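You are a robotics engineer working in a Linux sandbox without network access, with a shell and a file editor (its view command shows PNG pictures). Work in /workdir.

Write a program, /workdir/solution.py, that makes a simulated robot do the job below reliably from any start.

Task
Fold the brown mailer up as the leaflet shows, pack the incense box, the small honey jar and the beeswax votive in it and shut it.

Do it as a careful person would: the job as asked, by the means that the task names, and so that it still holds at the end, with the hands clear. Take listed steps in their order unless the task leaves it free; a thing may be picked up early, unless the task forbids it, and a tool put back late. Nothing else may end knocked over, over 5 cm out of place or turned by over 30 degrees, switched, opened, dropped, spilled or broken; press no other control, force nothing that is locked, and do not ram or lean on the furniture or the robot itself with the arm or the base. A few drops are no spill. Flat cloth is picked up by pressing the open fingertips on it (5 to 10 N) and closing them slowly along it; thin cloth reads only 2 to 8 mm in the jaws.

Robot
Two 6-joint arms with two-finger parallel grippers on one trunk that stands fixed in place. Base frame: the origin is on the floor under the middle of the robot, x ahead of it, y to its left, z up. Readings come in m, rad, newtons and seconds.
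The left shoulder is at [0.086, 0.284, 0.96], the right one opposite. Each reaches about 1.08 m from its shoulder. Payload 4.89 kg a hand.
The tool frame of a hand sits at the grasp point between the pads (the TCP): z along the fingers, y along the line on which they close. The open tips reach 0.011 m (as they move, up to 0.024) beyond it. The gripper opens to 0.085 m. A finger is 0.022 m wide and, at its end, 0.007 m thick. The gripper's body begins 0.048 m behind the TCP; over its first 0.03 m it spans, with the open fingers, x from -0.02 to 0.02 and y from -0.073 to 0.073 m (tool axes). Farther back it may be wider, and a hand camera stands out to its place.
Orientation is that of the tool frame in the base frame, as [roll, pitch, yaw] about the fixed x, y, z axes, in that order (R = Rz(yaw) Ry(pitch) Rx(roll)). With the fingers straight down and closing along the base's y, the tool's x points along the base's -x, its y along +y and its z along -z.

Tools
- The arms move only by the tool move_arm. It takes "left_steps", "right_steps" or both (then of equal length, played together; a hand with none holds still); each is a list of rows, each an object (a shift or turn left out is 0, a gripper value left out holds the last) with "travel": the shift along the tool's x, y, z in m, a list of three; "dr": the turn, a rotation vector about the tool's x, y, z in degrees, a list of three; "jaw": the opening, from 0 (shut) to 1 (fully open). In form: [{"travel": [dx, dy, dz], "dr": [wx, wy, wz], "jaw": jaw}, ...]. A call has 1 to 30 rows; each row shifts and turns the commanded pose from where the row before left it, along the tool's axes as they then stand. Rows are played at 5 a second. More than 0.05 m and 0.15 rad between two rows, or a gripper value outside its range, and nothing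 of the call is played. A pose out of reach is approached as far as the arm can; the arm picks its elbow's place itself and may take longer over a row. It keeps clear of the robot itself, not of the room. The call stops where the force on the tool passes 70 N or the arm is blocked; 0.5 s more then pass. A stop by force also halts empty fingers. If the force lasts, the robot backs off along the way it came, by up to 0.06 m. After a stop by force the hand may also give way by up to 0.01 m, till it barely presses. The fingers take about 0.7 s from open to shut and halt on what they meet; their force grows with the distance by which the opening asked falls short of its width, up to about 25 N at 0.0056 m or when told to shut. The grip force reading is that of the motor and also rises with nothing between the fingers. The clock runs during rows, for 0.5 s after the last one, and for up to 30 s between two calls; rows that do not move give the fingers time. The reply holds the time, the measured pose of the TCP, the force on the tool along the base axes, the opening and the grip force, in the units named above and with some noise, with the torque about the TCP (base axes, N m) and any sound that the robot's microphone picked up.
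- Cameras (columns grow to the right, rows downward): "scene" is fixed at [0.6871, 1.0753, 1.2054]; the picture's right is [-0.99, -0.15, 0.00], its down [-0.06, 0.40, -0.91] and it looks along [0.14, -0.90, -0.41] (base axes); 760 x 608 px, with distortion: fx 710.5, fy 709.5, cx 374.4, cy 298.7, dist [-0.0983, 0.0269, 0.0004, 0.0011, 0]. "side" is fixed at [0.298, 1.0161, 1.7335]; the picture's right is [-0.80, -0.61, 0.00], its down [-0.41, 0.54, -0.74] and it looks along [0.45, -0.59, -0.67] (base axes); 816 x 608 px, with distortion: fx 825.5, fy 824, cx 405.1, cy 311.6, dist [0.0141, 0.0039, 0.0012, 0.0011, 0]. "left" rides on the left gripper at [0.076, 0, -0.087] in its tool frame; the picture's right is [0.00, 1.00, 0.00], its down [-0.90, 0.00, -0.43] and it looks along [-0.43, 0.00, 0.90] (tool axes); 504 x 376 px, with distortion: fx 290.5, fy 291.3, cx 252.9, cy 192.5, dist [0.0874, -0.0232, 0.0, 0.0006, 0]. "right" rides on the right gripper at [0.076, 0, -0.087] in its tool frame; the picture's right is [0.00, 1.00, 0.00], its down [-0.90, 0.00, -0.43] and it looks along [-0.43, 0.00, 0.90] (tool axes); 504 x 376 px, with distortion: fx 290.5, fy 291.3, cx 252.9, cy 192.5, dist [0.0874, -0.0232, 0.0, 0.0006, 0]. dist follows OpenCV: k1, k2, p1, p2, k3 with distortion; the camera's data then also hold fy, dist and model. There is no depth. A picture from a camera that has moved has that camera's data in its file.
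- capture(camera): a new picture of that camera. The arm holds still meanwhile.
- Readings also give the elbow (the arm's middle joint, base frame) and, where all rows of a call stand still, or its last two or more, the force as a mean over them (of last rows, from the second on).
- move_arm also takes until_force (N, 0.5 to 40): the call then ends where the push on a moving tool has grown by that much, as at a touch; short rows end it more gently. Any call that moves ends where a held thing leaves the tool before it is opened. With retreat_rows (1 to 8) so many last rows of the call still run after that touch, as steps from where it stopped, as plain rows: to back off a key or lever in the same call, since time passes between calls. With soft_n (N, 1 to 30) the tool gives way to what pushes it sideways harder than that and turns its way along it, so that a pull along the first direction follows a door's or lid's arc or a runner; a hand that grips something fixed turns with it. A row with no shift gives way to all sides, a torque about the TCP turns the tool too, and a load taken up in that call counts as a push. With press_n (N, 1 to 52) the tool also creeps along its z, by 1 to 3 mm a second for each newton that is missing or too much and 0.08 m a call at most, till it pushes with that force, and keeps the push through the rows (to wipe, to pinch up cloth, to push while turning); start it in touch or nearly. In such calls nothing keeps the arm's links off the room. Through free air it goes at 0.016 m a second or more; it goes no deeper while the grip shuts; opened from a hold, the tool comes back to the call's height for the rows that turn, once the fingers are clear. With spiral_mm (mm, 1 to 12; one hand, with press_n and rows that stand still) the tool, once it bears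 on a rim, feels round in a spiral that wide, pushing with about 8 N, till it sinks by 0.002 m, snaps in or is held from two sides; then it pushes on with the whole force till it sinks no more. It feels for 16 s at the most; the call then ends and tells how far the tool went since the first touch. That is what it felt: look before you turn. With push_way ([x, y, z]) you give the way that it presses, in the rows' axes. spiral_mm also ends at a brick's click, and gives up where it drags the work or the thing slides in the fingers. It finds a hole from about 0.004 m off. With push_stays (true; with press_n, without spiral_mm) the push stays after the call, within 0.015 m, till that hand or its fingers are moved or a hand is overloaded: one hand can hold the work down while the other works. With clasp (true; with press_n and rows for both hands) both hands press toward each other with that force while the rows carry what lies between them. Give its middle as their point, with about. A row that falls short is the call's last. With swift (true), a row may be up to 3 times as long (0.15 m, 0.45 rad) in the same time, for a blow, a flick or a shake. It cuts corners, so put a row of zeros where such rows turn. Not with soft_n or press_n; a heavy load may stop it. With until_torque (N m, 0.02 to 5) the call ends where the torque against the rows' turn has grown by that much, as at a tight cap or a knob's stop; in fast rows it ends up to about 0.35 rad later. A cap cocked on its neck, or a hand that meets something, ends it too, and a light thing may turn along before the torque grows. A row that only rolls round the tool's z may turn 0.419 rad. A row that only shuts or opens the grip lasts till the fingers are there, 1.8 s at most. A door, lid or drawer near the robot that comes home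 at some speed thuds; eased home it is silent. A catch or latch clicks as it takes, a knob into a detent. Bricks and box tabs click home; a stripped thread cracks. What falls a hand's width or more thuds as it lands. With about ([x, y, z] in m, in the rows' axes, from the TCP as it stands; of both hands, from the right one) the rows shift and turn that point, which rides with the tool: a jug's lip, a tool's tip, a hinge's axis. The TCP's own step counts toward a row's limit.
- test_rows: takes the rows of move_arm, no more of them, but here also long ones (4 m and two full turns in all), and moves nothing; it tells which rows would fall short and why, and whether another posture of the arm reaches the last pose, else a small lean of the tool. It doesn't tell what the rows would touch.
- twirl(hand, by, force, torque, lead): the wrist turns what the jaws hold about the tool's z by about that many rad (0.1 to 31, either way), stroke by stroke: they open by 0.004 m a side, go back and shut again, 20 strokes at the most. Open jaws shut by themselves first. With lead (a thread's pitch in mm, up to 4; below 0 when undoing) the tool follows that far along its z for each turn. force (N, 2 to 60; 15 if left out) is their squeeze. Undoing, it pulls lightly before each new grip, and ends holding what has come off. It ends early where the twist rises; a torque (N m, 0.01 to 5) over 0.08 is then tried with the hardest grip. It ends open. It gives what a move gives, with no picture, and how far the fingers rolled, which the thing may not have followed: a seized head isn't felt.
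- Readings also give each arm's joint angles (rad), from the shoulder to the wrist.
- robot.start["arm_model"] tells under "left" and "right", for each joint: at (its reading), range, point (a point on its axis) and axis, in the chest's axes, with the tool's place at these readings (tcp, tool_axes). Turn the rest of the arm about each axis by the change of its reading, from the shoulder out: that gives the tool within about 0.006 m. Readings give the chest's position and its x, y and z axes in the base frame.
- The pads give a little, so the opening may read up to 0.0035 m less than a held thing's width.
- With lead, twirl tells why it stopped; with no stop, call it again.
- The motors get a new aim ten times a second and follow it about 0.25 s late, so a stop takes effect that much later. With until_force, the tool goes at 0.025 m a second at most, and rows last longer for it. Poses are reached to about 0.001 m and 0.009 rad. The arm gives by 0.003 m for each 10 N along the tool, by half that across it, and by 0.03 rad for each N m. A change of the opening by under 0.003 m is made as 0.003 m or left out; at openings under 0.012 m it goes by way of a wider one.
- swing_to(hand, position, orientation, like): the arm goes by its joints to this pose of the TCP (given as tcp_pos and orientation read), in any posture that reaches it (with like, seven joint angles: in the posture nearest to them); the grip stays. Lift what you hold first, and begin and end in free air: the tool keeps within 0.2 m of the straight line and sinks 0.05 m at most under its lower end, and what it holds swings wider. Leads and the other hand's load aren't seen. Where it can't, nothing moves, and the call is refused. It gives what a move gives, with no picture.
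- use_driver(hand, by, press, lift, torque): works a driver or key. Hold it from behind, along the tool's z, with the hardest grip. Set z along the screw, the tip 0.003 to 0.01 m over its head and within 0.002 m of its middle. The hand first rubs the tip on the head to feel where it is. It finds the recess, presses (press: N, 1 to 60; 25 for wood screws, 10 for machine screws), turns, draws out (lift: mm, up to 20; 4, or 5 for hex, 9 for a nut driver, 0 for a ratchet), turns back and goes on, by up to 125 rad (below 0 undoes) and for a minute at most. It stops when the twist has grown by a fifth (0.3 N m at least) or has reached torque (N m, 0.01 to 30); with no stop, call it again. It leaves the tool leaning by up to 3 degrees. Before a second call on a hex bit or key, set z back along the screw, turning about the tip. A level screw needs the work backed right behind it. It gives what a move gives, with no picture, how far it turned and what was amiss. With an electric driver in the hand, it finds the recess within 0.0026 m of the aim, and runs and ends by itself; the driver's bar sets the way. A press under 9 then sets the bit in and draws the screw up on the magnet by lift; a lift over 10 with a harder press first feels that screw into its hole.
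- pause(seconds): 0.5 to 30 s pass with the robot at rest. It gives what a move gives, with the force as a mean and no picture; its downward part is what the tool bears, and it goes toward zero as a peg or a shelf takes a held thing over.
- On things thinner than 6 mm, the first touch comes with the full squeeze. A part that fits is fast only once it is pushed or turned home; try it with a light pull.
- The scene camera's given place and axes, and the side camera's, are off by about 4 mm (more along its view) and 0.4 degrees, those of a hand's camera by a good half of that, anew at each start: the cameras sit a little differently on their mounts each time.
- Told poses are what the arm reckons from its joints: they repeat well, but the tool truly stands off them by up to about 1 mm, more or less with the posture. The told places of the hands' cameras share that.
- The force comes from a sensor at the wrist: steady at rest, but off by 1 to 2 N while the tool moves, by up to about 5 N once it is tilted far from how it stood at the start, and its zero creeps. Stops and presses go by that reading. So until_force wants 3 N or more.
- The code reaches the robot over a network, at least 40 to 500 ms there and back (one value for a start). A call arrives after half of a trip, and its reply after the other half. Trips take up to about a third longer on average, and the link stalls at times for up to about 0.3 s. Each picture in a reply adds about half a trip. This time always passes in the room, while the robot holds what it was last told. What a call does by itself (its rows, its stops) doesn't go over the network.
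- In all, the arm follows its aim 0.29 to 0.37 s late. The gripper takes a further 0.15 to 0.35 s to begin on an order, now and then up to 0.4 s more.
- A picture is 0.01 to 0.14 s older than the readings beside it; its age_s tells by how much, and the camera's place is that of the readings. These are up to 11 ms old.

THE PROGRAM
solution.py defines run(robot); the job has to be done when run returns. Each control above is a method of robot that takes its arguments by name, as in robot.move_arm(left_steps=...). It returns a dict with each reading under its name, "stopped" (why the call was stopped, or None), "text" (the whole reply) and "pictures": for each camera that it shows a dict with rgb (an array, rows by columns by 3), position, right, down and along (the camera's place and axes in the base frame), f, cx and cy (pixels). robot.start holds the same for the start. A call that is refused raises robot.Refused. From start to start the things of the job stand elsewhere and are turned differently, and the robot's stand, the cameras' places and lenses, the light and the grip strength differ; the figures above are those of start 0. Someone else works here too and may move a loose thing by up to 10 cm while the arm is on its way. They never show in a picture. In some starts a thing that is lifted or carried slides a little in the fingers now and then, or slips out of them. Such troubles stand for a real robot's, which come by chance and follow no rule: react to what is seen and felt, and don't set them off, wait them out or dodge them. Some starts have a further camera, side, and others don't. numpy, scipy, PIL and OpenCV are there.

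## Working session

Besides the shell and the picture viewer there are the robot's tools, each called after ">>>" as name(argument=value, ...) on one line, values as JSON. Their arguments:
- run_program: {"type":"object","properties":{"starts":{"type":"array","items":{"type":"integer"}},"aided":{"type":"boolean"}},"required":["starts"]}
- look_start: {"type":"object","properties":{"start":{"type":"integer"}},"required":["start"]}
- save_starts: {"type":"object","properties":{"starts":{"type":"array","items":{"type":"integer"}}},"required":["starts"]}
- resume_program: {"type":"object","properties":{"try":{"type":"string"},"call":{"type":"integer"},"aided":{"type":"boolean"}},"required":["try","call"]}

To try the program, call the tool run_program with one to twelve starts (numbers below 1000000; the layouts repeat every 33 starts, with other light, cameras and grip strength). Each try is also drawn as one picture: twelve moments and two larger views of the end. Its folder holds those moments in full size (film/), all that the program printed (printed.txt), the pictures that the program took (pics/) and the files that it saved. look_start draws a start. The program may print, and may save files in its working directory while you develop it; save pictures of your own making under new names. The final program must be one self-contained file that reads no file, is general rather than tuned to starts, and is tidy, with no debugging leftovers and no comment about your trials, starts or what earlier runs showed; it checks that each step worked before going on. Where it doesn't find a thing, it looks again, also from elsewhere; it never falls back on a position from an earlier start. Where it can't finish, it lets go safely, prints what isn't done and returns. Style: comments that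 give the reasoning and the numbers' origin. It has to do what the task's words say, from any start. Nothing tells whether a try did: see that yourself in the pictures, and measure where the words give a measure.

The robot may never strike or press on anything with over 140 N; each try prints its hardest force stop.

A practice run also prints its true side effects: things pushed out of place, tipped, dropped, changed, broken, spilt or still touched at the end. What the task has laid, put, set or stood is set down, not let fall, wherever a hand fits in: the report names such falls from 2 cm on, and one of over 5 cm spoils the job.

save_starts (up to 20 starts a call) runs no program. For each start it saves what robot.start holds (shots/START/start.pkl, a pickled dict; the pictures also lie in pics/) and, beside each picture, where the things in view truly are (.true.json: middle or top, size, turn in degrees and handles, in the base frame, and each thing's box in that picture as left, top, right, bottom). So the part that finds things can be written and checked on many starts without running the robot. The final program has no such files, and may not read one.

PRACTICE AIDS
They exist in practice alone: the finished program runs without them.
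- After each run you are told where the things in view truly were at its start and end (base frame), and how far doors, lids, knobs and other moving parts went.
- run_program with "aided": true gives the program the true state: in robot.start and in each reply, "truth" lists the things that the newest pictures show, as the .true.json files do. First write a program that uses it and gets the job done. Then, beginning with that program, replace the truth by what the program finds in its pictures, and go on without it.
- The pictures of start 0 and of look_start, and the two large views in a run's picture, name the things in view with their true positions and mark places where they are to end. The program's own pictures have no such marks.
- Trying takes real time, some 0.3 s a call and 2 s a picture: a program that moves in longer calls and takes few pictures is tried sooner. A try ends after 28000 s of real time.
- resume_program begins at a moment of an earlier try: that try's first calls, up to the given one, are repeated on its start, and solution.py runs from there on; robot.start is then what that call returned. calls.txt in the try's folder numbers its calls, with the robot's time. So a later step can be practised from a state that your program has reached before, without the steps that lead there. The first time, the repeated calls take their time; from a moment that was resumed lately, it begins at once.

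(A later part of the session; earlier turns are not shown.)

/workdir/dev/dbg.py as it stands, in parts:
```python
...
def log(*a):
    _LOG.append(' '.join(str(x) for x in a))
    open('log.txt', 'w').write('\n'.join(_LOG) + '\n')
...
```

>>> run_program(starts=[29,28,26], aided=true)

```text
start 29: the program ran to its end; ended at 20 s after 11 calls; force stops 0; side effects: none; picture: runs/010_start29/film.png
truly, at the start (base frame, m): brown mailer middle [0.728, 0.15, 0.741], turned -87.0 degrees; incense box middle [0.858, -0.131, 0.753], turned -126.0 degrees; brown mailer inside top [0.732, 0.15, 0.743], turned -87.0 degrees; small honey jar middle [1.014, 0.314, 0.759], turned -75.0 degrees; beeswax votive middle [0.815, 0.362, 0.756], turned 113.0 degrees; brown mailer left front ear middle [0.641, 0.269, 0.741], turned to -0.0 degrees (shut 90.0, open 0.0); brown mailer left inner wall middle [0.719, 0.351, 0.741], turned to 0.0 degrees (shut 90.0, open 0.0); brown mailer left wall top middle [0.72, 0.318, 0.741], turned to 0.0 degrees (shut 90.0, open 0.0); brown mailer left outer wall middle [0.722, 0.284, 0.741], turned to -0.0 degrees (shut 90.0, open 0.0); brown mailer front wall middle [0.645, 0.146, 0.741], turned to -0.0 degrees (shut 90.0, open 0.0); brown mailer right inner wall middle [0.737, -0.051, 0.741], turned to 0.0 degrees (shut 90.0, open 0.0); brown mailer left back ear middle [0.804, 0.276, 0.741], turned to 0.0 degrees (shut 90.0, open 0.0); brown mailer right front ear middle [0.652, 0.023, 0.741], turned to -0.0 degrees (shut 90.0, open 0.0); brown mailer right wall top middle [0.736, -0.018, 0.741], turned to 0.0 degrees (shut 90.0, open 0.0); brown mailer right outer wall middle [0.734, 0.016, 0.741], turned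 to -0.0 degrees (shut 90.0, open 0.0); brown mailer back wall middle [0.811, 0.154, 0.741], turned to -0.0 degrees (shut 90.0, open 0.0)
truly, at the end (base frame, m): brown mailer middle [0.726, 0.149, 0.742], turned -87.0 degrees; incense box middle [0.858, -0.131, 0.753], turned -126.0 degrees; brown mailer inside top [0.73, 0.15, 0.743], turned -87.0 degrees; small honey jar middle [1.014, 0.314, 0.759], turned -75.0 degrees; beeswax votive middle [0.815, 0.362, 0.756], turned 113.0 degrees; brown mailer back wall middle [0.809, 0.153, 0.742], turned to -0.0 degrees (shut 90.0, open 0.0); brown mailer front wall middle [0.643, 0.146, 0.742], turned to 0.0 degrees (shut 90.0, open 0.0); brown mailer left outer wall middle [0.72, 0.283, 0.742], turned to 0.0 degrees (shut 90.0, open 0.0); brown mailer right outer wall middle [0.732, 0.016, 0.742], turned to 0.0 degrees (shut 90.0, open 0.0); brown mailer left back ear middle [0.802, 0.276, 0.742], turned to 0.0 degrees (shut 90.0, open 0.0); brown mailer right back ear middle [0.813, 0.03, 0.742], turned to 0.0 degrees (shut 90.0, open 0.0); brown mailer left front ear middle [0.639, 0.269, 0.742], turned to 0.0 degrees (shut 90.0, open 0.0); brown mailer right front ear middle [0.65, 0.023, 0.742], turned to 0.0 degrees (shut 90.0, open 0.0); brown mailer lid middle [0.89, 0.157, 0.741], turned to 0.0 degrees (shut 90.0, open 0.0); brown mailer left wall top middle [0.718, 0.317, 0.742], turned to -0.0 degrees (shut 90.0, open 0.0); brown mailer right wall top middle [0.733, -0.018, 0.742], turned to 0.0 degrees (shut 90.0, open 0.0)
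truly, parts that move: brown mailer left front ear turns from 90 (shut) to 0 (open) degrees: -0 at the start, -0 to -0 on the way, 0 at the end; brown mailer left inner wall turns from 90 (shut) to 0 (open) degrees: 0 at the start, 0 to 0 on the way, 0 at the end; brown mailer left wall top turns from 90 (shut) to 0 (open) degrees: 0 at the start, 0 to 0 on the way, -0 at the end; brown mailer left outer wall turns from 90 (shut) to 0 (open) degrees: -0 at the start, -0 to -0 on the way, 0 at the end; brown mailer front wall turns from 90 (shut) to 0 (open) degrees: -0 at the start, -0 to -0 on the way, 0 at the end; brown mailer right inner wall turns from 90 (shut) to 0 (open) degrees: 0 at the start, 0 to 0 on the way, 0 at the end; brown mailer left back ear turns from 90 (shut) to 0 (open) degrees: 0 at the start, 0 to 0 on the way, 0 at the end; brown mailer right front ear turns from 90 (shut) to 0 (open) degrees: -0 at the start, -0 to -0 on the way, 0 at the end

start 28: the program ran to its end; ended at 18 s after 10 calls; force stops 0; side effects: none; picture: runs/010_start28/film.png
truly, at the start (base frame, m): brown mailer middle [0.787, 0.137, 0.741], turned -88.0 degrees; incense box middle [0.989, -0.18, 0.753], turned 166.0 degrees; brown mailer inside top [0.791, 0.138, 0.743], turned -88.0 degrees; small honey jar middle [0.848, 0.467, 0.759], turned -32.0 degrees; beeswax votive middle [0.92, 0.359, 0.756], turned -38.0 degrees; brown mailer left front ear middle [0.701, 0.258, 0.741], turned to -0.0 degrees (shut 90.0, open 0.0); brown mailer left inner wall middle [0.781, 0.338, 0.741], turned to 0.0 degrees (shut 90.0, open 0.0); brown mailer left wall top middle [0.782, 0.305, 0.741], turned to 0.0 degrees (shut 90.0, open 0.0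); brown mailer left outer wall middle [0.783, 0.271, 0.741], turned to -0.0 degrees (shut 90.0, open 0.0); brown mailer front wall middle [0.704, 0.135, 0.741], turned to -0.0 degrees (shut 90.0, open 0.0); brown mailer right front ear middle [0.709, 0.012, 0.741], turned to -0.0 degrees (shut 90.0, open 0.0); brown mailer right inner wall middle [0.793, -0.064, 0.741], turned to 0.0 degrees (shut 90.0, open 0.0); brown mailer left back ear middle [0.864, 0.263, 0.741], turned to 0.0 degrees (shut 90.0, open 0.0); brown mailer right wall top middle [0.792, -0.03, 0.741], turned to 0.0 degrees (shut 90.0, open 0.0); brown mailer right outer wall middle [0.791, 0.003, 0.741], turned to -0.0 degrees (shut 90.0, open 0.0)
truly, at the end (base frame, m): brown mailer middle [0.784, 0.137, 0.742], turned -88.0 degrees; incense box middle [0.989, -0.18, 0.753], turned 166.0 degrees; brown mailer inside top [0.788, 0.137, 0.743], turned -88.0 degrees; small honey jar middle [0.848, 0.467, 0.759], turned -32.0 degrees; beeswax votive middle [0.92, 0.359, 0.756], turned -38.0 degrees; brown mailer back wall middle [0.867, 0.139, 0.741], turned to -0.0 degrees (shut 90.0, open 0.0); brown mailer lid middle [0.948, 0.142, 0.742], turned to 0.0 degrees (shut 90.0, open 0.0); brown mailer left back ear middle [0.862, 0.262, 0.742], turned to 0.0 degrees (shut 90.0, open 0.0); brown mailer right back ear middle [0.869, 0.016, 0.742], turned to 0.0 degrees (shut 90.0, open 0.0); brown mailer left lid wing middle [0.945, 0.256, 0.742], turned to 0.0 degrees (shut 90.0, open 0.0); brown mailer right lid wing middle [0.952, 0.027, 0.742], turned to 0.0 degrees (shut 90.0, open 0.0); brown mailer left outer wall middle [0.78, 0.27, 0.742], turned to 0.0 degrees (shut 90.0, open 0.0); brown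 mailer right outer wall middle [0.788, 0.003, 0.742], turned to 0.0 degrees (shut 90.0, open 0.0); brown mailer tuck flap middle [1.026, 0.144, 0.742], turned to -0.0 degrees (shut 90.0, open 0.0); brown mailer front wall middle [0.701, 0.134, 0.742], turned to -0.0 degrees (shut 90.0, open 0.0); brown mailer left wall top middle [0.779, 0.304, 0.742], turned to 0.0 degrees (shut 90.0, open 0.0)
truly, parts that move: brown mailer left front ear turns from 90 (shut) to 0 (open) degrees: -0 at the start, -0 to -0 on the way, -0 at the end; brown mailer left inner wall turns from 90 (shut) to 0 (open) degrees: 0 at the start, 0 to 0 on the way, 0 at the end; brown mailer left wall top turns from 90 (shut) to 0 (open) degrees: 0 at the start, 0 to 0 on the way, 0 at the end; brown mailer left outer wall turns from 90 (shut) to 0 (open) degrees: -0 at the start, -0 to -0 on the way, 0 at the end; brown mailer front wall turns from 90 (shut) to 0 (open) degrees: -0 at the start, -0 to -0 on the way, -0 at the end; brown mailer right front ear turns from 90 (shut) to 0 (open) degrees: -0 at the start, -0 to -0 on the way, -0 at the end; brown mailer right inner wall turns from 90 (shut) to 0 (open) degrees: 0 at the start, 0 to 0 on the way, 0 at the end; brown mailer left back ear turns from 90 (shut) to 0 (open) degrees: 0 at the start, 0 to 0 on the way, 0 at the end

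start 26: the program ran to its end; ended at 19 s after 11 calls; force stops 0; side effects: none; picture: runs/010_start26/film.png
truly, at the start (base frame, m): brown mailer middle [0.769, 0.119, 0.741], turned -82.0 degrees; incense box middle [0.815, -0.222, 0.753], turned 121.0 degrees; brown mailer inside top [0.773, 0.119, 0.743], turned -82.0 degrees; small honey jar middle [0.672, 0.429, 0.759], turned -15.0 degrees; beeswax votive middle [0.901, 0.37, 0.756], turned -37.0 degrees; brown mailer left inner wall middle [0.742, 0.318, 0.741], turned to 0.0 degrees (shut 90.0, open 0.0); brown mailer left wall top middle [0.747, 0.285, 0.741], turned to 0.0 degrees (shut 90.0, open 0.0); brown mailer right front ear middle [0.705, -0.014, 0.741], turned to -0.0 degrees (shut 90.0, open 0.0); brown mailer left front ear middle [0.672, 0.229, 0.741], turned to -0.0 degrees (shut 90.0, open 0.0); brown mailer left outer wall middle [0.751, 0.251, 0.741], turned to -0.0 degrees (shut 90.0, open 0.0); brown mailer front wall middle [0.687, 0.107, 0.741], turned to -0.0 degrees (shut 90.0, open 0.0); brown mailer right wall top middle [0.792, -0.048, 0.741], turned to 0.0 degrees (shut 90.0, open 0.0); brown mailer right outer wall middle [0.787, -0.014, 0.741], turned to -0.0 degrees (shut 90.0, open 0.0); brown mailer right inner wall middle [0.796, -0.081, 0.741], turned to 0.0 degrees (shut 90.0, open 0.0); brown mailer left back ear middle [0.834, 0.251, 0.741], turned to 0.0 degrees (shut 90.0, open 0.0); brown mailer right back ear middle [0.867, 0.008, 0.741], turned to 0.0 degrees (shut 90.0, open 0.0)
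truly, at the end (base frame, m): brown mailer middle [0.768, 0.119, 0.742], turned -82.0 degrees; incense box middle [0.815, -0.222, 0.753], turned 121.0 degrees; brown mailer inside top [0.772, 0.12, 0.743], turned -82.0 degrees; small honey jar middle [0.672, 0.429, 0.759], turned -15.0 degrees; beeswax votive middle [0.901, 0.37, 0.756], turned -37.0 degrees; brown mailer left outer wall middle [0.75, 0.252, 0.741], turned to -0.0 degrees (shut 90.0, open 0.0); brown mailer left wall top middle [0.746, 0.286, 0.742], turned to 0.1 degrees (shut 90.0, open 0.0); brown mailer left inner wall middle [0.741, 0.319, 0.742], turned to -0.0 degrees (shut 90.0, open 0.0); brown mailer left front ear middle [0.671, 0.23, 0.742], turned to 0.0 degrees (shut 90.0, open 0.0); brown mailer left back ear middle [0.833, 0.252, 0.742], turned to 0.0 degrees (shut 90.0, open 0.0); brown mailer front wall middle [0.686, 0.108, 0.742], turned to 0.0 degrees (shut 90.0, open 0.0); brown mailer back wall middle [0.851, 0.131, 0.742], turned to -0.0 degrees (shut 90.0, open 0.0); brown mailer left lid wing middle [0.916, 0.255, 0.742], turned to 0.0 degrees (shut 90.0, open 0.0); brown mailer lid middle [0.931, 0.142, 0.741], turned to 0.0 degrees (shut 90.0, open 0.0); brown mailer right outer wall middle [0.787, -0.013, 0.742], turned to 0.0 degrees (shut 90.0, open 0.0); brown mailer right front ear middle [0.704, -0.013, 0.742], turned to 0.0 degrees (shut 90.0, open 0.0)
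truly, parts that move: brown mailer left inner wall turns from 90 (shut) to 0 (open) degrees: 0 at the start, 0 to 0 on the way, -0 at the end; brown mailer left wall top turns from 90 (shut) to 0 (open) degrees: 0 at the start, 0 to 0.1 on the way, 0.1 at the end; brown mailer right front ear turns from 90 (shut) to 0 (open) degrees: -0 at the start, -0 to -0 on the way, 0 at the end; brown mailer left front ear turns from 90 (shut) to 0 (open) degrees: -0 at the start, -0 to -0 on the way, 0 at the end; brown mailer left outer wall turns from 90 (shut) to 0 (open) degrees: -0 at the start, -0 to -0 on the way, -0 at the end; brown mailer front wall turns from 90 (shut) to 0 (open) degrees: -0 at the start, -0 to -0 on the way, 0 at the end; brown mailer right wall top turns from 90 (shut) to 0 (open) degrees: 0 at the start, 0 to 0 on the way, 0 at the end; brown mailer right outer wall turns from 90 (shut) to 0 (open) degrees: -0 at the start, -0 to -0 on the way, 0 at the end
```

```bash
cd /workdir && cat > dev/logs.sh <<'EOF'
#!/bin/bash
cd /workdir; n=${1:-$(ls runs | tail -1 | cut -d_ -f1)}; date
for d in runs/${n}_*; do echo "== $d"; cut -c1-${2:-260} $d/log.txt; done
EOF
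chmod +x dev/logs.sh; dev/logs.sh
```

```text
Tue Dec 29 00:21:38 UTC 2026
== runs/010_start26
pressed t=5.0 box [769, 119, 741] -82  | l F[-1.3  0.6  7.4] e[ 0.5 -0.3  3.6] g76.5
turn 20 t=6.7 box [770, 118, 741] -82  | l F[-0.3  1.6  7.1] e[ 1.  -0.2  3.6] g76.5
[0.06, -0.16, -0.11]
turn -20 t=8.5 box [769, 119, 741] -82  | l F[-0.9  0.   8.5] e[ 0.5 -0.7  3.6] g76.5
[-0.04, 0.06, 0.18]
   STOP: 9.5 stopped in row 1 (left hand): the held thing left the tool; the commanded pose is now the measured one
up t=10.5 box [769, 119, 741] -82  | l F[-0.5 -0.1 -0.4] e[-0.2 -0.1  0.1] g75.3
pressed t=13.7 box [769, 119, 741] -82  | l F[-2.6  0.2  9.5] e[-0.7  0.   4.3] g0.0
turn 20 t=15.5 box [769, 119, 741] -82  | l F[2.4 0.  7.2] e[1.1 0.1 4.1] g0.0
[0.09, -0.04, -0.05]
turn -20 t=17.6 box [769, 119, 741] -82  | l F[1.1 0.1 8.2] e[ 0.6 -0.3  4.1] g0.0
[-0.05, -0.06, -0.02]
up t=18.6 box [768, 119, 742] -82  | l F[-0.4  0.3 -0.2] e[-0.4  0.1 -0.5] g0.0
== runs/010_start28
pressed t=5.3 box [787, 137, 742] -88  | l F[-3.   1.9  7.3] e[-0.4  0.   3.8] g79.9
turn 20 t=7.2 box [785, 136, 742] -88  | l F[-0.3  1.   6.4] e[0.4 0.3 4.1] g79.9
[-0.09, -0.02, -0.16]
turn -20 t=9.1 box [785, 137, 742] -88  | l F[0.7 0.8 7.1] e[ 0.9 -0.4  4.1] g79.9
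[-0.32, -0.11, 0.16]
up t=10.1 box [784, 137, 742] -88  | l F[ 0.5  0.7 -0.7] e[-0.4 -0.3 -0.6] g79.2
pressed t=12.7 box [784, 137, 742] -88  | l F[-1.2  0.9  4.1] e[-0.2  0.   2.2] g79.6
turn 20 t=14.5 box [784, 136, 742] -88  | l F[0.3 0.6 3.9] e[0.1 0.3 2.2] g79.6
[-0.07, 0.03, -0.08]
turn -20 t=16.4 box [784, 137, 742] -88  | l F[-1.2  0.6  5.3] e[0.1 0.  2.3] g79.9
[-0.13, -0.13, 0.12]
up t=17.4 box [784, 137, 742] -88  | l F[-0.3 -0.4 -0.7] e[-1.1  0.3 -0.4] g79.2
== runs/010_start29
pressed t=4.9 box [728, 150, 741] -87  | l F[-3.2  0.7 10.4] e[-0.3  0.   4.7] g79.0
   STOP: 7.0 stopped in row 5 (left hand): the held thing left the tool; the commanded pose is now the measured one
turn 20 t=7.0 box [727, 149, 741] -87  | l F[-0.7 -0.3  2.3] e[0. 0. 0.] g80.2
[0.07, -0.06, -0.03]
turn -20 t=9.0 box [727, 150, 741] -87  | l F[-1.  -0.4  3. ] e[-0.1 -0.4 -0.1] g80.6
[0.06, -0.1, 0.06]
up t=10.1 box [727, 150, 742] -87  | l F[-0.8 -0.6 -0.3] e[-0.3 -0.5 -0.2] g80.2
pressed t=13.9 box [727, 150, 741] -87  | l F[-7.1 -0.9 18.7] e[ 0.  -0.6  8.2] g82.1
turn 20 t=15.8 box [726, 149, 741] -87  | l F[ 2.6  3.2 14.4] e[2.  0.9 6.9] g82.8
[0.19, 0.09, -0.26]
turn -20 t=17.8 box [726, 149, 741] -87  | l F[ 0.2 -1.5 10.4] e[ 1.5 -0.8  4.8] g83.2
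[-0.02, -0.08, 0.21]
   STOP: 18.9 stopped in row 1 (left hand): the held thing left the tool; the commanded pose is now the measured one
up t=20.0 box [726, 149, 742] -87  | l F[-0.4  0.3 -0.3] e[-0.3 -0.1  0.3] g80.2
```

```bash
cd /workdir; ls; ls dev
```

```text
__pycache__
dev
pics
runs
shots
solution.py
start0
tmp
cam.py
chk.py
core.py
dbg.py
e1.py
e2.py
e3.py
e4.py
e5.py
film.py
kin0.py
lib0.py
logs.sh
mk.sh
```

```bash
cd /workdir; cat dev/core.py; cat dev/dbg.py
```

```text
import numpy as np
import cv2
from scipy.spatial.transform import Rotation as Rot

HANDS = ("left", "right")
X, Y, Z = np.eye(3)


def unit(v):
    v = np.asarray(v, float)
    return v / np.linalg.norm(v)


def rot(axis, degrees):
    return Rot.from_rotvec(unit(axis) * np.radians(degrees)).as_matrix()


def aim(z, y):
    """Tool axes with the fingers along z, closing as nearly as may be along y."""
    z = unit(z)
    y = unit(np.asarray(y, float) - z * np.dot(y, z))
    return np.column_stack([np.cross(y, z), y, z])


def wrap(degrees):
    return (degrees + 180.0) % 360.0 - 180.0


def sind(a):
    return np.sin(np.radians(a))


def cosd(a):
    return np.cos(np.radians(a))


class Trouble(Exception):
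    pass


UPPER_ARM, FOREARM, WRIST_OFFSET, WRIST_LINK, TOOL_LENGTH = 425.0, 392.0, 134.0, 100.0, 242.0
SHOULDER = np.array([60.0, 420.0, 960.0])
JOINT_LOW = np.array([-2.9, -1.6, 0.25, -1.1, 0.17, -2.98])
JOINT_HIGH = np.array([2.9, 1.9, 2.8, 4.7, 2.9, 2.98])


def joints_for(hand, p, R):
    mirror = np.array([1.0, 1.0 if hand == "left" else -1.0, 1.0])
    x, z = mirror * R[:, 0], mirror * R[:, 2]
    wrist = mirror * p - z * TOOL_LENGTH - SHOULDER
    radius = np.hypot(wrist[0], wrist[1])
    if radius < WRIST_OFFSET + 20:
        return None
    heading = np.arctan2(wrist[1], wrist[0]) + np.arcsin(WRIST_OFFSET / radius)
    out = np.array([np.cos(heading), np.sin(heading), 0.0])
    across = np.array([-out[1], out[0], 0.0])
    pitch = np.arctan2(-z @ out, -z[2])
    link = out * np.cos(pitch) - Z * np.sin(pitch)
    far, high = (wrist - link * WRIST_LINK) @ out, (wrist - link * WRIST_LINK)[2]
    c = (far ** 2 + high ** 2 - UPPER_ARM ** 2 - FOREARM ** 2) / (2 * UPPER_ARM * FOREARM)
    if abs(c) > 1:
        return None
    elbow = np.arccos(c)
    shoulder = np.arctan2(far, high) - np.arctan2(FOREARM * np.sin(elbow), UPPER_ARM + FOREARM * c)
    return np.array([-heading, shoulder, elbow, (shoulder + elbow - pitch + 1.335) % (2 * np.pi) - 1.335,
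                     np.arccos(np.clip(-z @ across, -1, 1)), np.arctan2(x @ np.cross(z, link), -x @ link)])


def reachable(hand, p, R):
    q = joints_for(hand, p, R)
    return q is not None and bool(np.all((q > JOINT_LOW) & (q < JOINT_HIGH)))


def tip_reach(gap):
    """How far the tips stand beyond the TCP: they ride on 57 mm links."""
    return np.sqrt(57.0 ** 2 - (gap / 2 - 6.0) ** 2) - 33.3


def tip_corners(gap):
    """The corners of both fingertips, in the tool frame."""
    t = tip_reach(gap)
    return np.array([[sx * x, sy * y, t - back] for sx in (-1, 1) for sy in (-1, 1)
                     for x, y, back in ((8.5, gap / 2 + 7, 0), (11, gap / 2 + 7, 2), (7.5, gap / 2 + 13, 9))])


def touching(point, R, push, gap=0.0):
    """The TCP's place at which the middle of the tips lies over `point`, seen along `push`, and they just touch it."""
    push = unit(push)
    middle = R @ [0, 0, tip_reach(gap)]
    lead = np.max(tip_corners(gap) @ R.T @ push) - middle @ push
    return point - middle - push * lead


class Arms:
    def __init__(self, robot):
        self.robot = robot
        self.read = dict(robot.start)
        self.goal = {h: self.pose(h) for h in HANDS}
        self.gap = {h: min(85.0, self.opening(h)) for h in HANDS}

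    def pose(self, hand):
        return (np.array(self.read[hand + "_tcp_pos"]) * 1000,
                Rot.from_euler("xyz", self.read[hand + "_orientation"]).as_matrix())

    def force(self, hand):
        return np.array(self.read[hand + "_contact_force"])

    def opening(self, hand):
        return self.read[hand + "_finger_gap"] * 1000

    def _rows(self, paths, step, turn):
        """Cut equally long lists of (place, axes, gap) into poses that are one row apart."""
        rows = {h: [] for h in paths}
        last = {h: (*self.goal[h], self.gap[h]) for h in paths}
        for ways in zip(*paths.values()):
            legs = {}
            count = 1
            for h, way in zip(paths, ways):
                p, R, gap = (*way, None)[:3]
                spin = Rot.from_matrix(last[h][1].T @ R).as_rotvec()
                legs[h] = (np.asarray(p, float), spin, last[h][2] if gap is None else gap)
                count = max(count, np.linalg.norm(p - last[h][0]) / step, np.degrees(np.linalg.norm(spin)) / turn)
            count = int(np.ceil(count - 1e-6))
            for h, (p, spin, gap) in legs.items():
                p0, R0, gap0 = last[h]
                for k in np.arange(1, count + 1) / count:
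                    rows[h].append((p0 + (p - p0) * k, R0 @ Rot.from_rotvec(spin * k).as_matrix(), gap0 + (gap - gap0) * k))
                last[h] = rows[h][-1]
        return rows

    def move(self, paths, step=40.0, turn=8.0, **options):
        """Play the paths; True if they ran to their end, False if until_force ended them."""
        rows = self._rows(paths, step, turn)
        for h, poses in rows.items():
            for p, R, _ in poses:
                if not reachable(h, p, R):
                    raise Trouble(f"the {h} hand can't reach {np.round(p)} {np.round(R[:, 2], 2)} {joints_for(h, p, R)}")
        while any(rows.values()):
            steps = {}
            for h, poses in rows.items():
                p0, R0 = self.goal[h]
                steps[h + "_steps"] = []
                for p, R, gap in poses[:30]:
                    row = {"travel": (R0.T @ (p - p0) / 1000).tolist(),
                           "dr": Rot.from_matrix(R0.T @ R).as_rotvec(degrees=True).tolist()}
                    if abs(gap - self.gap[h]) > 1e-6:
                        row["jaw"] = float(np.clip(gap / 85, 0, 1))
                        self.gap[h] = gap
                    steps[h + "_steps"].append(row)
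                    p0, R0 = p, R
                self.goal[h] = (p0, R0)
            self.read.update(self.robot.move_arm(**steps, **options))
            stopped = self.read["stopped"]
            self.note(stopped)
            if stopped:
                for h in rows:
                    self.goal[h] = self.pose(h)
                if "as much as was asked" in stopped:
                    return False
                if "left the tool" not in stopped:
                    raise Trouble(stopped)
                raise Slip(stopped)
            for h in rows:
                off = np.linalg.norm(self.pose(h)[0] - self.goal[h][0])
                if off > 6 + 0.5 * np.linalg.norm(self.force(h)):
                    self.goal[h] = self.pose(h)
                    raise Trouble(f"the {h} hand ended {off:.0f} mm short")
            rows = {h: poses[30:] for h, poses in rows.items()}
        return True

    def note(self, stopped):
        pass

    def go(self, hand, p, R=None, gap=None, **options):
        return self.move({hand: [(p, self.goal[hand][1] if R is None else R, gap)]}, **options)

    def shift(self, hand, by, **options):
        return self.go(hand, self.goal[hand][0] + by, **options)

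    def rest(self, hand, gap=None, rows=2):
        self.move({hand: [(*self.goal[hand], gap)] * rows})


class Slip(Trouble):
    pass


# ---------------------------------------------------------------- the blank
CARD = 3.0
HALF_LENGTH, HALF_WIDTH, WALL, WALL_TOP, INNER, LID, FLAP = 103.2, 52.6, 61.0, 7.0, 60.0, 101.6, 55.3
EAR_HINGE, WING_HINGE = 99.8, 91.6


def _mirrored(half):
    return half + [(-x, y) for x, y in reversed(half)]


def _panels():
    """name: (parent, a point of the crease, its axis, outline), all as the blank lies flat."""
    back, lid, top = HALF_WIDTH + WALL, HALF_WIDTH + WALL + LID, HALF_LENGTH + WALL
    ear = [(EAR_HINGE, 55.3), (145, 55.3), (148.5, 59), (148.5, 96), (124, 110), (EAR_HINGE, 111.5)]
    wing = [(WING_HINGE, 116), (100, 117.5), (110, 121.5), (120, 128), (131, 139.5), (140, 152), (146, 163), (146, 186),
            (141, 194), (WING_HINGE, 211)]
    panels = {
        "base": (None, (0, 0), X, _mirrored([(HALF_LENGTH, -HALF_WIDTH), (HALF_LENGTH, HALF_WIDTH)])),
        "front wall": ("base", (0, -HALF_WIDTH), -X,
                       _mirrored([(0.1, -103), (7, -106), (10.5, -back), (100.5, -back), (100.5, -HALF_WIDTH)])),
        "back wall": ("base", (0, HALF_WIDTH), X, _mirrored([(100.5, HALF_WIDTH), (100.5, back)])),
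        "lid": ("back wall", (0, back), X, _mirrored([(92.5, back), (92.5, lid)])),
        "tuck flap": ("lid", (0, lid), X, _mirrored([(87.5, lid), (87.5, 251), (85.5, 260), (78, 268), (68, lid + FLAP)])),
    }
    for name, s in (("left ", -1), ("right ", 1)):
        def put(part, parent, x, outline):
            panels[name + part] = (parent, (s * x, 0), -s * Y, [(s * u, v) for u, v in outline])
        put("front ear", "front wall", EAR_HINGE, [(x, -y) for x, y in ear])
        put("back ear", "back wall", EAR_HINGE, ear)
        put("lid wing", "lid", WING_HINGE, wing)
        put("outer wall", "base", HALF_LENGTH, [(HALF_LENGTH, -53), (top + 1, -54), (top + 1, 54), (HALF_LENGTH, 53)])
        put("wall top", name + "outer wall", top, [(top, -50), (top + WALL_TOP, -50), (top + WALL_TOP, 50), (top, 50)])
        end = top + WALL_TOP + INNER
        put("inner wall", name + "wall top", top + WALL_TOP, [(top + WALL_TOP, -50), (end, -47), (end, 47), (top + WALL_TOP, 50)])
    return panels


PANELS = _panels()


def panel_frames(angles):
    """For each panel (R, t): the flat blank's point (x, y, 0) goes to R p + t in the mailer's frame, z = 0 on the table."""
    frames = {}
    for name, (parent, at, axis, _) in PANELS.items():
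        if parent is None:
            frames[name] = (np.eye(3), Z * CARD / 2)
            continue
        R, t = frames[parent]
        fold, at = rot(axis, angles.get(name, 0.0)), np.array([*at, 0.0])
        frames[name] = (R @ fold, t + R @ (at - fold @ at))
    return frames


class Place:
    """Where the mailer stands: x along its length, y toward the lid, the origin on the table under its middle."""

    def __init__(self, x, y, yaw, z=740.0):
        self.origin, self.yaw, self.R = np.array([x, y, z], float), yaw, rot(Z, yaw)

    def at(self, p):
        return self.origin + np.asarray(p, float) @ self.R.T

    def local(self, p):
        return (np.asarray(p, float) - self.origin) @ self.R

    def path(self, poses):
        return [(self.at(p), self.R @ R, *gap) for p, R, *gap in poses]


# ---------------------------------------------------------------- practice only
import builtins, traceback
np.set_printoptions(precision=1, suppress=True, linewidth=200)
_LOG = []
def log(*a):
    _LOG.append(' '.join(str(x) for x in a))
    open('log.txt', 'w').write('\n'.join(_LOG) + '\n')
def _note(self, stopped):
    self.calls = getattr(self, 'calls', 0) + 1
    extra = [l for l in self.read['text'].split('\n') if not l.startswith(('clock', 'left_', 'right_', 'chest', 'left joints', 'right joints', 'stops so', 'stopped'))]
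    if extra: log('   text:', self.read['clock'], extra)
    if stopped and 'as much as was asked' not in stopped: log('   STOP:', self.read['clock'], stopped)
Arms.note = _note
def things(a): return {t['name'].replace('brown mailer ', ''): t for t in a.read.get('truth', [])}
def short(n): return n.replace('left ', 'L').replace('right ', 'R').replace(' wall', '').replace('lid ', '').replace('front ear', 'fe').replace('back ear', 'be').replace('wall ', '')
def true_angles(a): return {n: t['now'] for n, t in things(a).items() if 'now' in t}
def true_place(a):
    T = things(a); m = T['brown mailer']; yaw = m['yaw']
    return Place(m['centre'][0] * 1000, m['centre'][1] * 1000, yaw)
def state(a, tag, *hands):
    T = things(a); m = T.get('brown mailer')
    s = f"{tag} t={a.read['clock']} "
    if m: s += f"box {[round(v * 1000) for v in m['centre']]} {m['yaw']:.0f}" + (f" tilt {m['tilt']}" if m['tilt'] else '') + ' '
    s += ' '.join(f"{short(n)}={v:.0f}" for n, v in sorted(true_angles(a).items()) if abs(v) >= 1.5)
    for h in hands: s += f" | {h[0]} F{a.force(h)} e{a.pose(h)[0] - a.goal[h][0]} g{a.opening(h):.1f}"
    log(s)
def snap(a, *cams):
    for c in cams:
        o = a.robot.capture(camera=c)
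        if 'truth' in o: a.read['truth'] = o['truth']
    return o['pictures'][c]
def run(robot):
    try:
        main(robot)
    except Exception:
        log(traceback.format_exc()[-700:])
```

```bash
cd /workdir; cat dev/chk.py; cat dev/e5.py; cat dev/mk.sh dev/logs.sh dev/film.py dev/cam.py
```

```text
"""offline clearance checks and drawing"""
import numpy as np,cv2
def boxpts(lo,hi,d=4):
    ax=[np.linspace(a,b,max(2,int(np.ceil((b-a)/d))+1)) for a,b in zip(lo,hi)]
    G=np.stack(np.meshgrid(*ax,indexing='ij'),-1).reshape(-1,3)
    return G[((G==lo)|(G==hi)).any(1)]
def bar(a,b,w,hx,d=4):
    a,b=np.array(a,float),np.array(b,float);L=np.linalg.norm(b-a);u=(b-a)/L;n=np.array([-u[1],u[0]])
    P=boxpts([-hx,-w/2,-w/3],[hx,w/2,L+w/3],d);yz=a+P[:,1:2]*n+P[:,2:3]*u
    return np.column_stack([P[:,0],yz])
def cyl(a,b,r,d=8):
    a,b=np.array(a,float),np.array(b,float);u=unit(b-a);n=unit(np.cross(u,[0.3,0.5,0.81]));m=np.cross(u,n)
    t=np.linspace(0,2*np.pi,int(2*np.pi*r/d),endpoint=False);ring=np.outer(np.cos(t),n)+np.outer(np.sin(t),m)
    out=[a+(b-a)*k+ring*r for k in np.linspace(0,1,int(np.linalg.norm(b-a)/d)+2)]
    out+=[e+ring*r*k for e in(a,b) for k in(0.3,0.65)]
    return np.vstack(out)
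_H={}
def hand_parts(gap):
    gap=round(gap)
    if gap in _H:return _H[gap]
    t=tip_reach(gap);g=gap/2;drv=(np.interp(gap,[0,42,85],[57,64,64]),np.interp(gap,[0,42,85],[-66,-79,-92]))
    pad=boxpts([-11,g,t-37.5],[11,g+7,t],2);pad=pad[~((abs(pad[:,0])>9)&(pad[:,2]>t-1))]
    fing=np.vstack([pad,boxpts([-7.5,g+7,t-37.5],[7.5,g+13,t-8],2.5)])
    kn=np.vstack([bar((g+7,t-44),(g+23,t-49),13,13.5),bar((g+7,t-50),(13,-80),12,19.5),bar((g+23,t-50),drv,13,10),bar(drv,(32,-92),13,8)])
    mir=lambda P:np.vstack([P,P*[1,-1,1]])
    palm=np.vstack([boxpts([-15,-16,-70],[15,16,-48]),boxpts([-15,-40,-100],[15,40,-72])])
    parts={'f+':fing,'f-':fing*[1,-1,1],'knuckle':np.vstack([mir(kn),palm]),'body':cyl([0,0,-100],[0,0,-200],39),
           'block':boxpts([-55,-20,-122],[-30,20,-85],6),'cam':np.vstack([boxpts([66,-16,-116],[99,16,-84],6),boxpts([38,-8,-124],[66,8,-104],6)])}
    _H[gap]=parts;return parts
def arm_pts(hand,p,R):
    q=joints_for(hand,p,R)
    if q is None:return None
    m=np.array([1,1 if hand=='left' else -1,1.]);hd=-q[0];r=np.array([np.cos(hd),np.sin(hd),0]);a=np.array([-r[1],r[0],0])
    d=lambda t:r*np.sin(t)+Z*np.cos(t)
    e=SHOULDER+425*d(q[1]);w=e+392*d(q[1]+q[2]);u=d(q[1]+q[2]-q[3]+np.pi/2);w1=w-a*134;w2=w1+u*100;z=m*R[:,2]
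    return m*np.vstack([cyl(e-a*7,w-a*7,45,16),cyl(w+a*52,w-a*90,42,14),cyl(w1-u*58,w1+u*55,42,14),cyl(w2-z*58,w2+z*45,42,14)])
def hand_world(hand,p,R,gap):
    out={k:v@R.T+p for k,v in hand_parts(gap).items()}
    A=arm_pts(hand,p,R)
    if A is not None:out['arm']=A
    return out
def poly_sd(P,poly):
    poly=np.array(poly,float);a=poly;b=np.roll(poly,-1,0);e=b-a
    w=P[:,None]-a;t=np.clip((w*e).sum(-1)/(e*e).sum(-1),0,1);d=np.linalg.norm(w-t[...,None]*e,axis=-1).min(1)
    c=((a[:,1]>P[:,1:2])!=(b[:,1]>P[:,1:2]))&(P[:,0:1]<a[:,0]+(P[:,1:2]-a[:,1])*e[:,0]/np.where(e[:,1]==0,1e-9,e[:,1]))
    return np.where(c.sum(1)%2,-d,d)
def card_clear(parts,place,angles,lim=8):
    """distance of each hand part to each panel; negative = how deep the panel cuts in (in-plane)"""
    res={};fr=panel_frames(angles)
    for k,P in parts.items():
        L=place.local(P)
        for n,(R,t) in fr.items():
            Q=(L-t)@R;poly=np.array(PANELS[n][3]);near=(abs(Q[:,2])<lim+30)&(Q[:,:2]>poly.min(0)-lim).all(1)&(Q[:,:2]<poly.max(0)+lim).all(1)
            if not near.any():continue
            Q=Q[near];s=poly_sd(Q[:,:2],poly);d=np.hypot(np.maximum(s,0),np.maximum(abs(Q[:,2])-1.5,0)).min()
            ins=Q[s<0,2]
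            if d<2.5 and len(ins) and ins.min()<1.5 and ins.max()>-1.5:
                d=-min(ins.max()+1.5,1.5-ins.min(),-s[abs(Q[:,2])<4].min() if (abs(Q[:,2])<4).any() else 0)
            if d<lim:res[k,n]=d
    return res
def table_clear(parts,edge,lim=8):
    res={}
    for k,P in parts.items():
        dx,dz=edge-P[:,0],P[:,2]-740
        d=np.where((dx<0)&(dz<0),np.maximum(dx,dz),np.hypot(np.maximum(dx,0),np.maximum(dz,0))).min()
        if d<lim:res[k,'table']=d
    return res
def hands_clear(A,B):
    from scipy.spatial import cKDTree
    return cKDTree(np.vstack(list(A.values()))).query(np.vstack(list(B.values())))[0].min()
def report(tag,poses,place,angles,edge=600,lim=6):
    W={h:hand_world(h,*ps) for h,ps in poses.items()};s=tag+': '
    for h in W:
        r={**card_clear(W[h],place,angles,lim),**table_clear(W[h],edge,lim)};q=joints_for(h,*poses[h][:2])
        s+=f"[{h[0]}{'' if reachable(h,*poses[h][:2]) else ' UNREACH'} q={np.round(q[2:],1) if q is not None else None}] "+' '.join(f"{k}/{n.replace('left ','L').replace('right ','R').replace(' wall','')}:{d:.0f}" for (k,n),d in r.items())+' '
    if len(W)==2:s+=f" hands {hands_clear(*W.values()):.0f}"
    print(s)
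def draw(poses,place,angles,views=((0,0),(90,0),(0,90)),size=420,scale=1.0,centre=(0,0,70),edge=600):
    ims=[];fr=panel_frames(angles)
    for az,el in views:
        V=rot(X,el-90)@rot(Z,-az);im=np.full((size,size,3),255,np.uint8)
        pr=lambda L:(((L-centre)@V.T)[:,:2]*[scale,-scale]+size/2).round().astype(np.int32)
        cv2.polylines(im,[pr(place.local([[edge,-400,740],[edge,500,740],[1000,500,740],[1000,-400,740]]))],True,(160,160,0))
        for h,ps in poses.items():
            for k,P in hand_world(h,*ps).items():
                uv=pr(place.local(P));uv=uv[((uv>=0)&(uv<size)).all(1)];im[uv[:,1],uv[:,0]]=(200,0,0) if h=='left' else (0,0,200)
        for n,(R,t) in fr.items():
            cv2.polylines(im,[pr(np.column_stack([PANELS[n][3],np.zeros(len(PANELS[n][3]))])@R.T+t)],True,(0,110,0),1,cv2.LINE_AA)
        ims.append(im)
    return np.hstack(ims)
def press(a,h,point,R,gap,depth):
    p=touching(point,R,-Z,gap)
    a.move({h:[(p+Z*40,R,gap),(p+Z*4,R,gap)]})
    a.go(h,p-Z*depth,step=3)
def main(robot):
    a=Arms(robot);P=true_place(a)
    var={728:0,787:1,769:2}[round(P.origin[0])]
    h='left'
    tests={0:[((0,0),80,4,0),((0,0),80,9,0)],1:[((0,83),80,4,0),((0,83),80,2,0)],2:[((-135,0),75,4,90),((-135,0),0,4,90)]}[var]
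    for (x,y),gap,depth,yaw in tests:
        P=true_place(a)
        R=P.R@rot(Z,yaw)@aim(-Z,-X)
        press(a,h,P.at([x,y,3]),R,gap,depth);state(a,'pressed',h)
        for d in (20,-20):
            p0=a.goal[h][0]
            try:a.move({h:[(p0,rot(Z,d)@a.goal[h][1])]},turn=4)
            except Slip:pass
            state(a,f'turn {d}',h);log(a.read[h+'_torque'])
        try:a.shift(h,Z*30)
        except Slip:a.shift(h,Z*30)
        state(a,'up',h)
#!/bin/bash
cd /workdir; cat "$@" > solution.py; python3 -m py_compile solution.py
#!/bin/bash
cd /workdir; n=${1:-$(ls runs | tail -1 | cut -d_ -f1)}; date
for d in runs/${n}_*; do echo "== $d"; cut -c1-${2:-260} $d/log.txt; done
import sys,glob,cv2,numpy as np
# film.py run kind idx... : montage of frames
d=sorted(glob.glob('/workdir/runs/'+sys.argv[1]+'*'))[-1]
kind=sys.argv[2]
fs=sorted(glob.glob(d+'/film/*.png')) if kind=='film' else sorted(glob.glob(d+f'/pics/*{kind}.png'))
idx=[int(a) for a in sys.argv[3:]] or range(len(fs))
ims=[]
for i in idx:
    im=cv2.imread(fs[i]);im=cv2.resize(im,(640,int(640*im.shape[0]/im.shape[1])),interpolation=cv2.INTER_AREA if im.shape[1]>640 else cv2.INTER_CUBIC)
    cv2.putText(im,fs[i].split('/')[-1],(5,20),0,0.6,(0,255,255),2);ims.append(im)
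H=max(i.shape[0] for i in ims);ims=[np.pad(i,((0,H-i.shape[0]),(0,0),(0,0))) for i in ims]
n=min(3,len(ims)) if len(ims)!=4 else 2
while len(ims)%n: ims.append(np.zeros_like(ims[0]))
cv2.imwrite('/workdir/tmp/a.png',np.vstack([np.hstack(ims[j:j+n]) for j in range(0,len(ims),n)]));print(len(fs))
import json,glob,pickle,numpy as np,cv2
def load_pic(path):
    j=json.load(open(path.replace('.png','.json')))
    j['rgb']=cv2.imread(path)[:,:,::-1].copy()
    return j
def project(cam,P):
    P=np.asarray(P,float)-np.asarray(cam['position'])
    z=P@np.asarray(cam['along']);x=P@np.asarray(cam['right'])/z;y=P@np.asarray(cam['down'])/z
    k1,k2,p1,p2,k3=cam.get('dist',[0]*5)
    r2=x*x+y*y;s=1+r2*(k1+r2*(k2+r2*k3))
    u=x*s+2*p1*x*y+p2*(r2+2*x*x);v=y*s+p1*(r2+2*y*y)+2*p2*x*y
    uv=np.stack([cam['f']*u+cam['cx'],cam.get('fy',cam['f'])*v+cam['cy']],-1)
    uv[(z<=0)|(r2>1.6)]=-1000
    return uv
def rectify(cam,origin,ex,ey,nx,ny):
    i,j=np.meshgrid(np.arange(nx),np.arange(ny))
    P=np.asarray(origin)+i[...,None]*np.asarray(ex)+j[...,None]*np.asarray(ey)
    uv=project(cam,P).astype(np.float32)
    return cv2.remap(cam['rgb'],uv[...,0],uv[...,1],cv2.INTER_CUBIC)
def truth(i):
    th={}
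    for f in sorted(glob.glob(f'/workdir/shots/{i}/pics/*.true.json')):
        for t in json.load(open(f))['things']: th[t['name']]=t
    return th
def start(i): return pickle.load(open(f'/workdir/shots/{i}/start.pkl','rb'))
```

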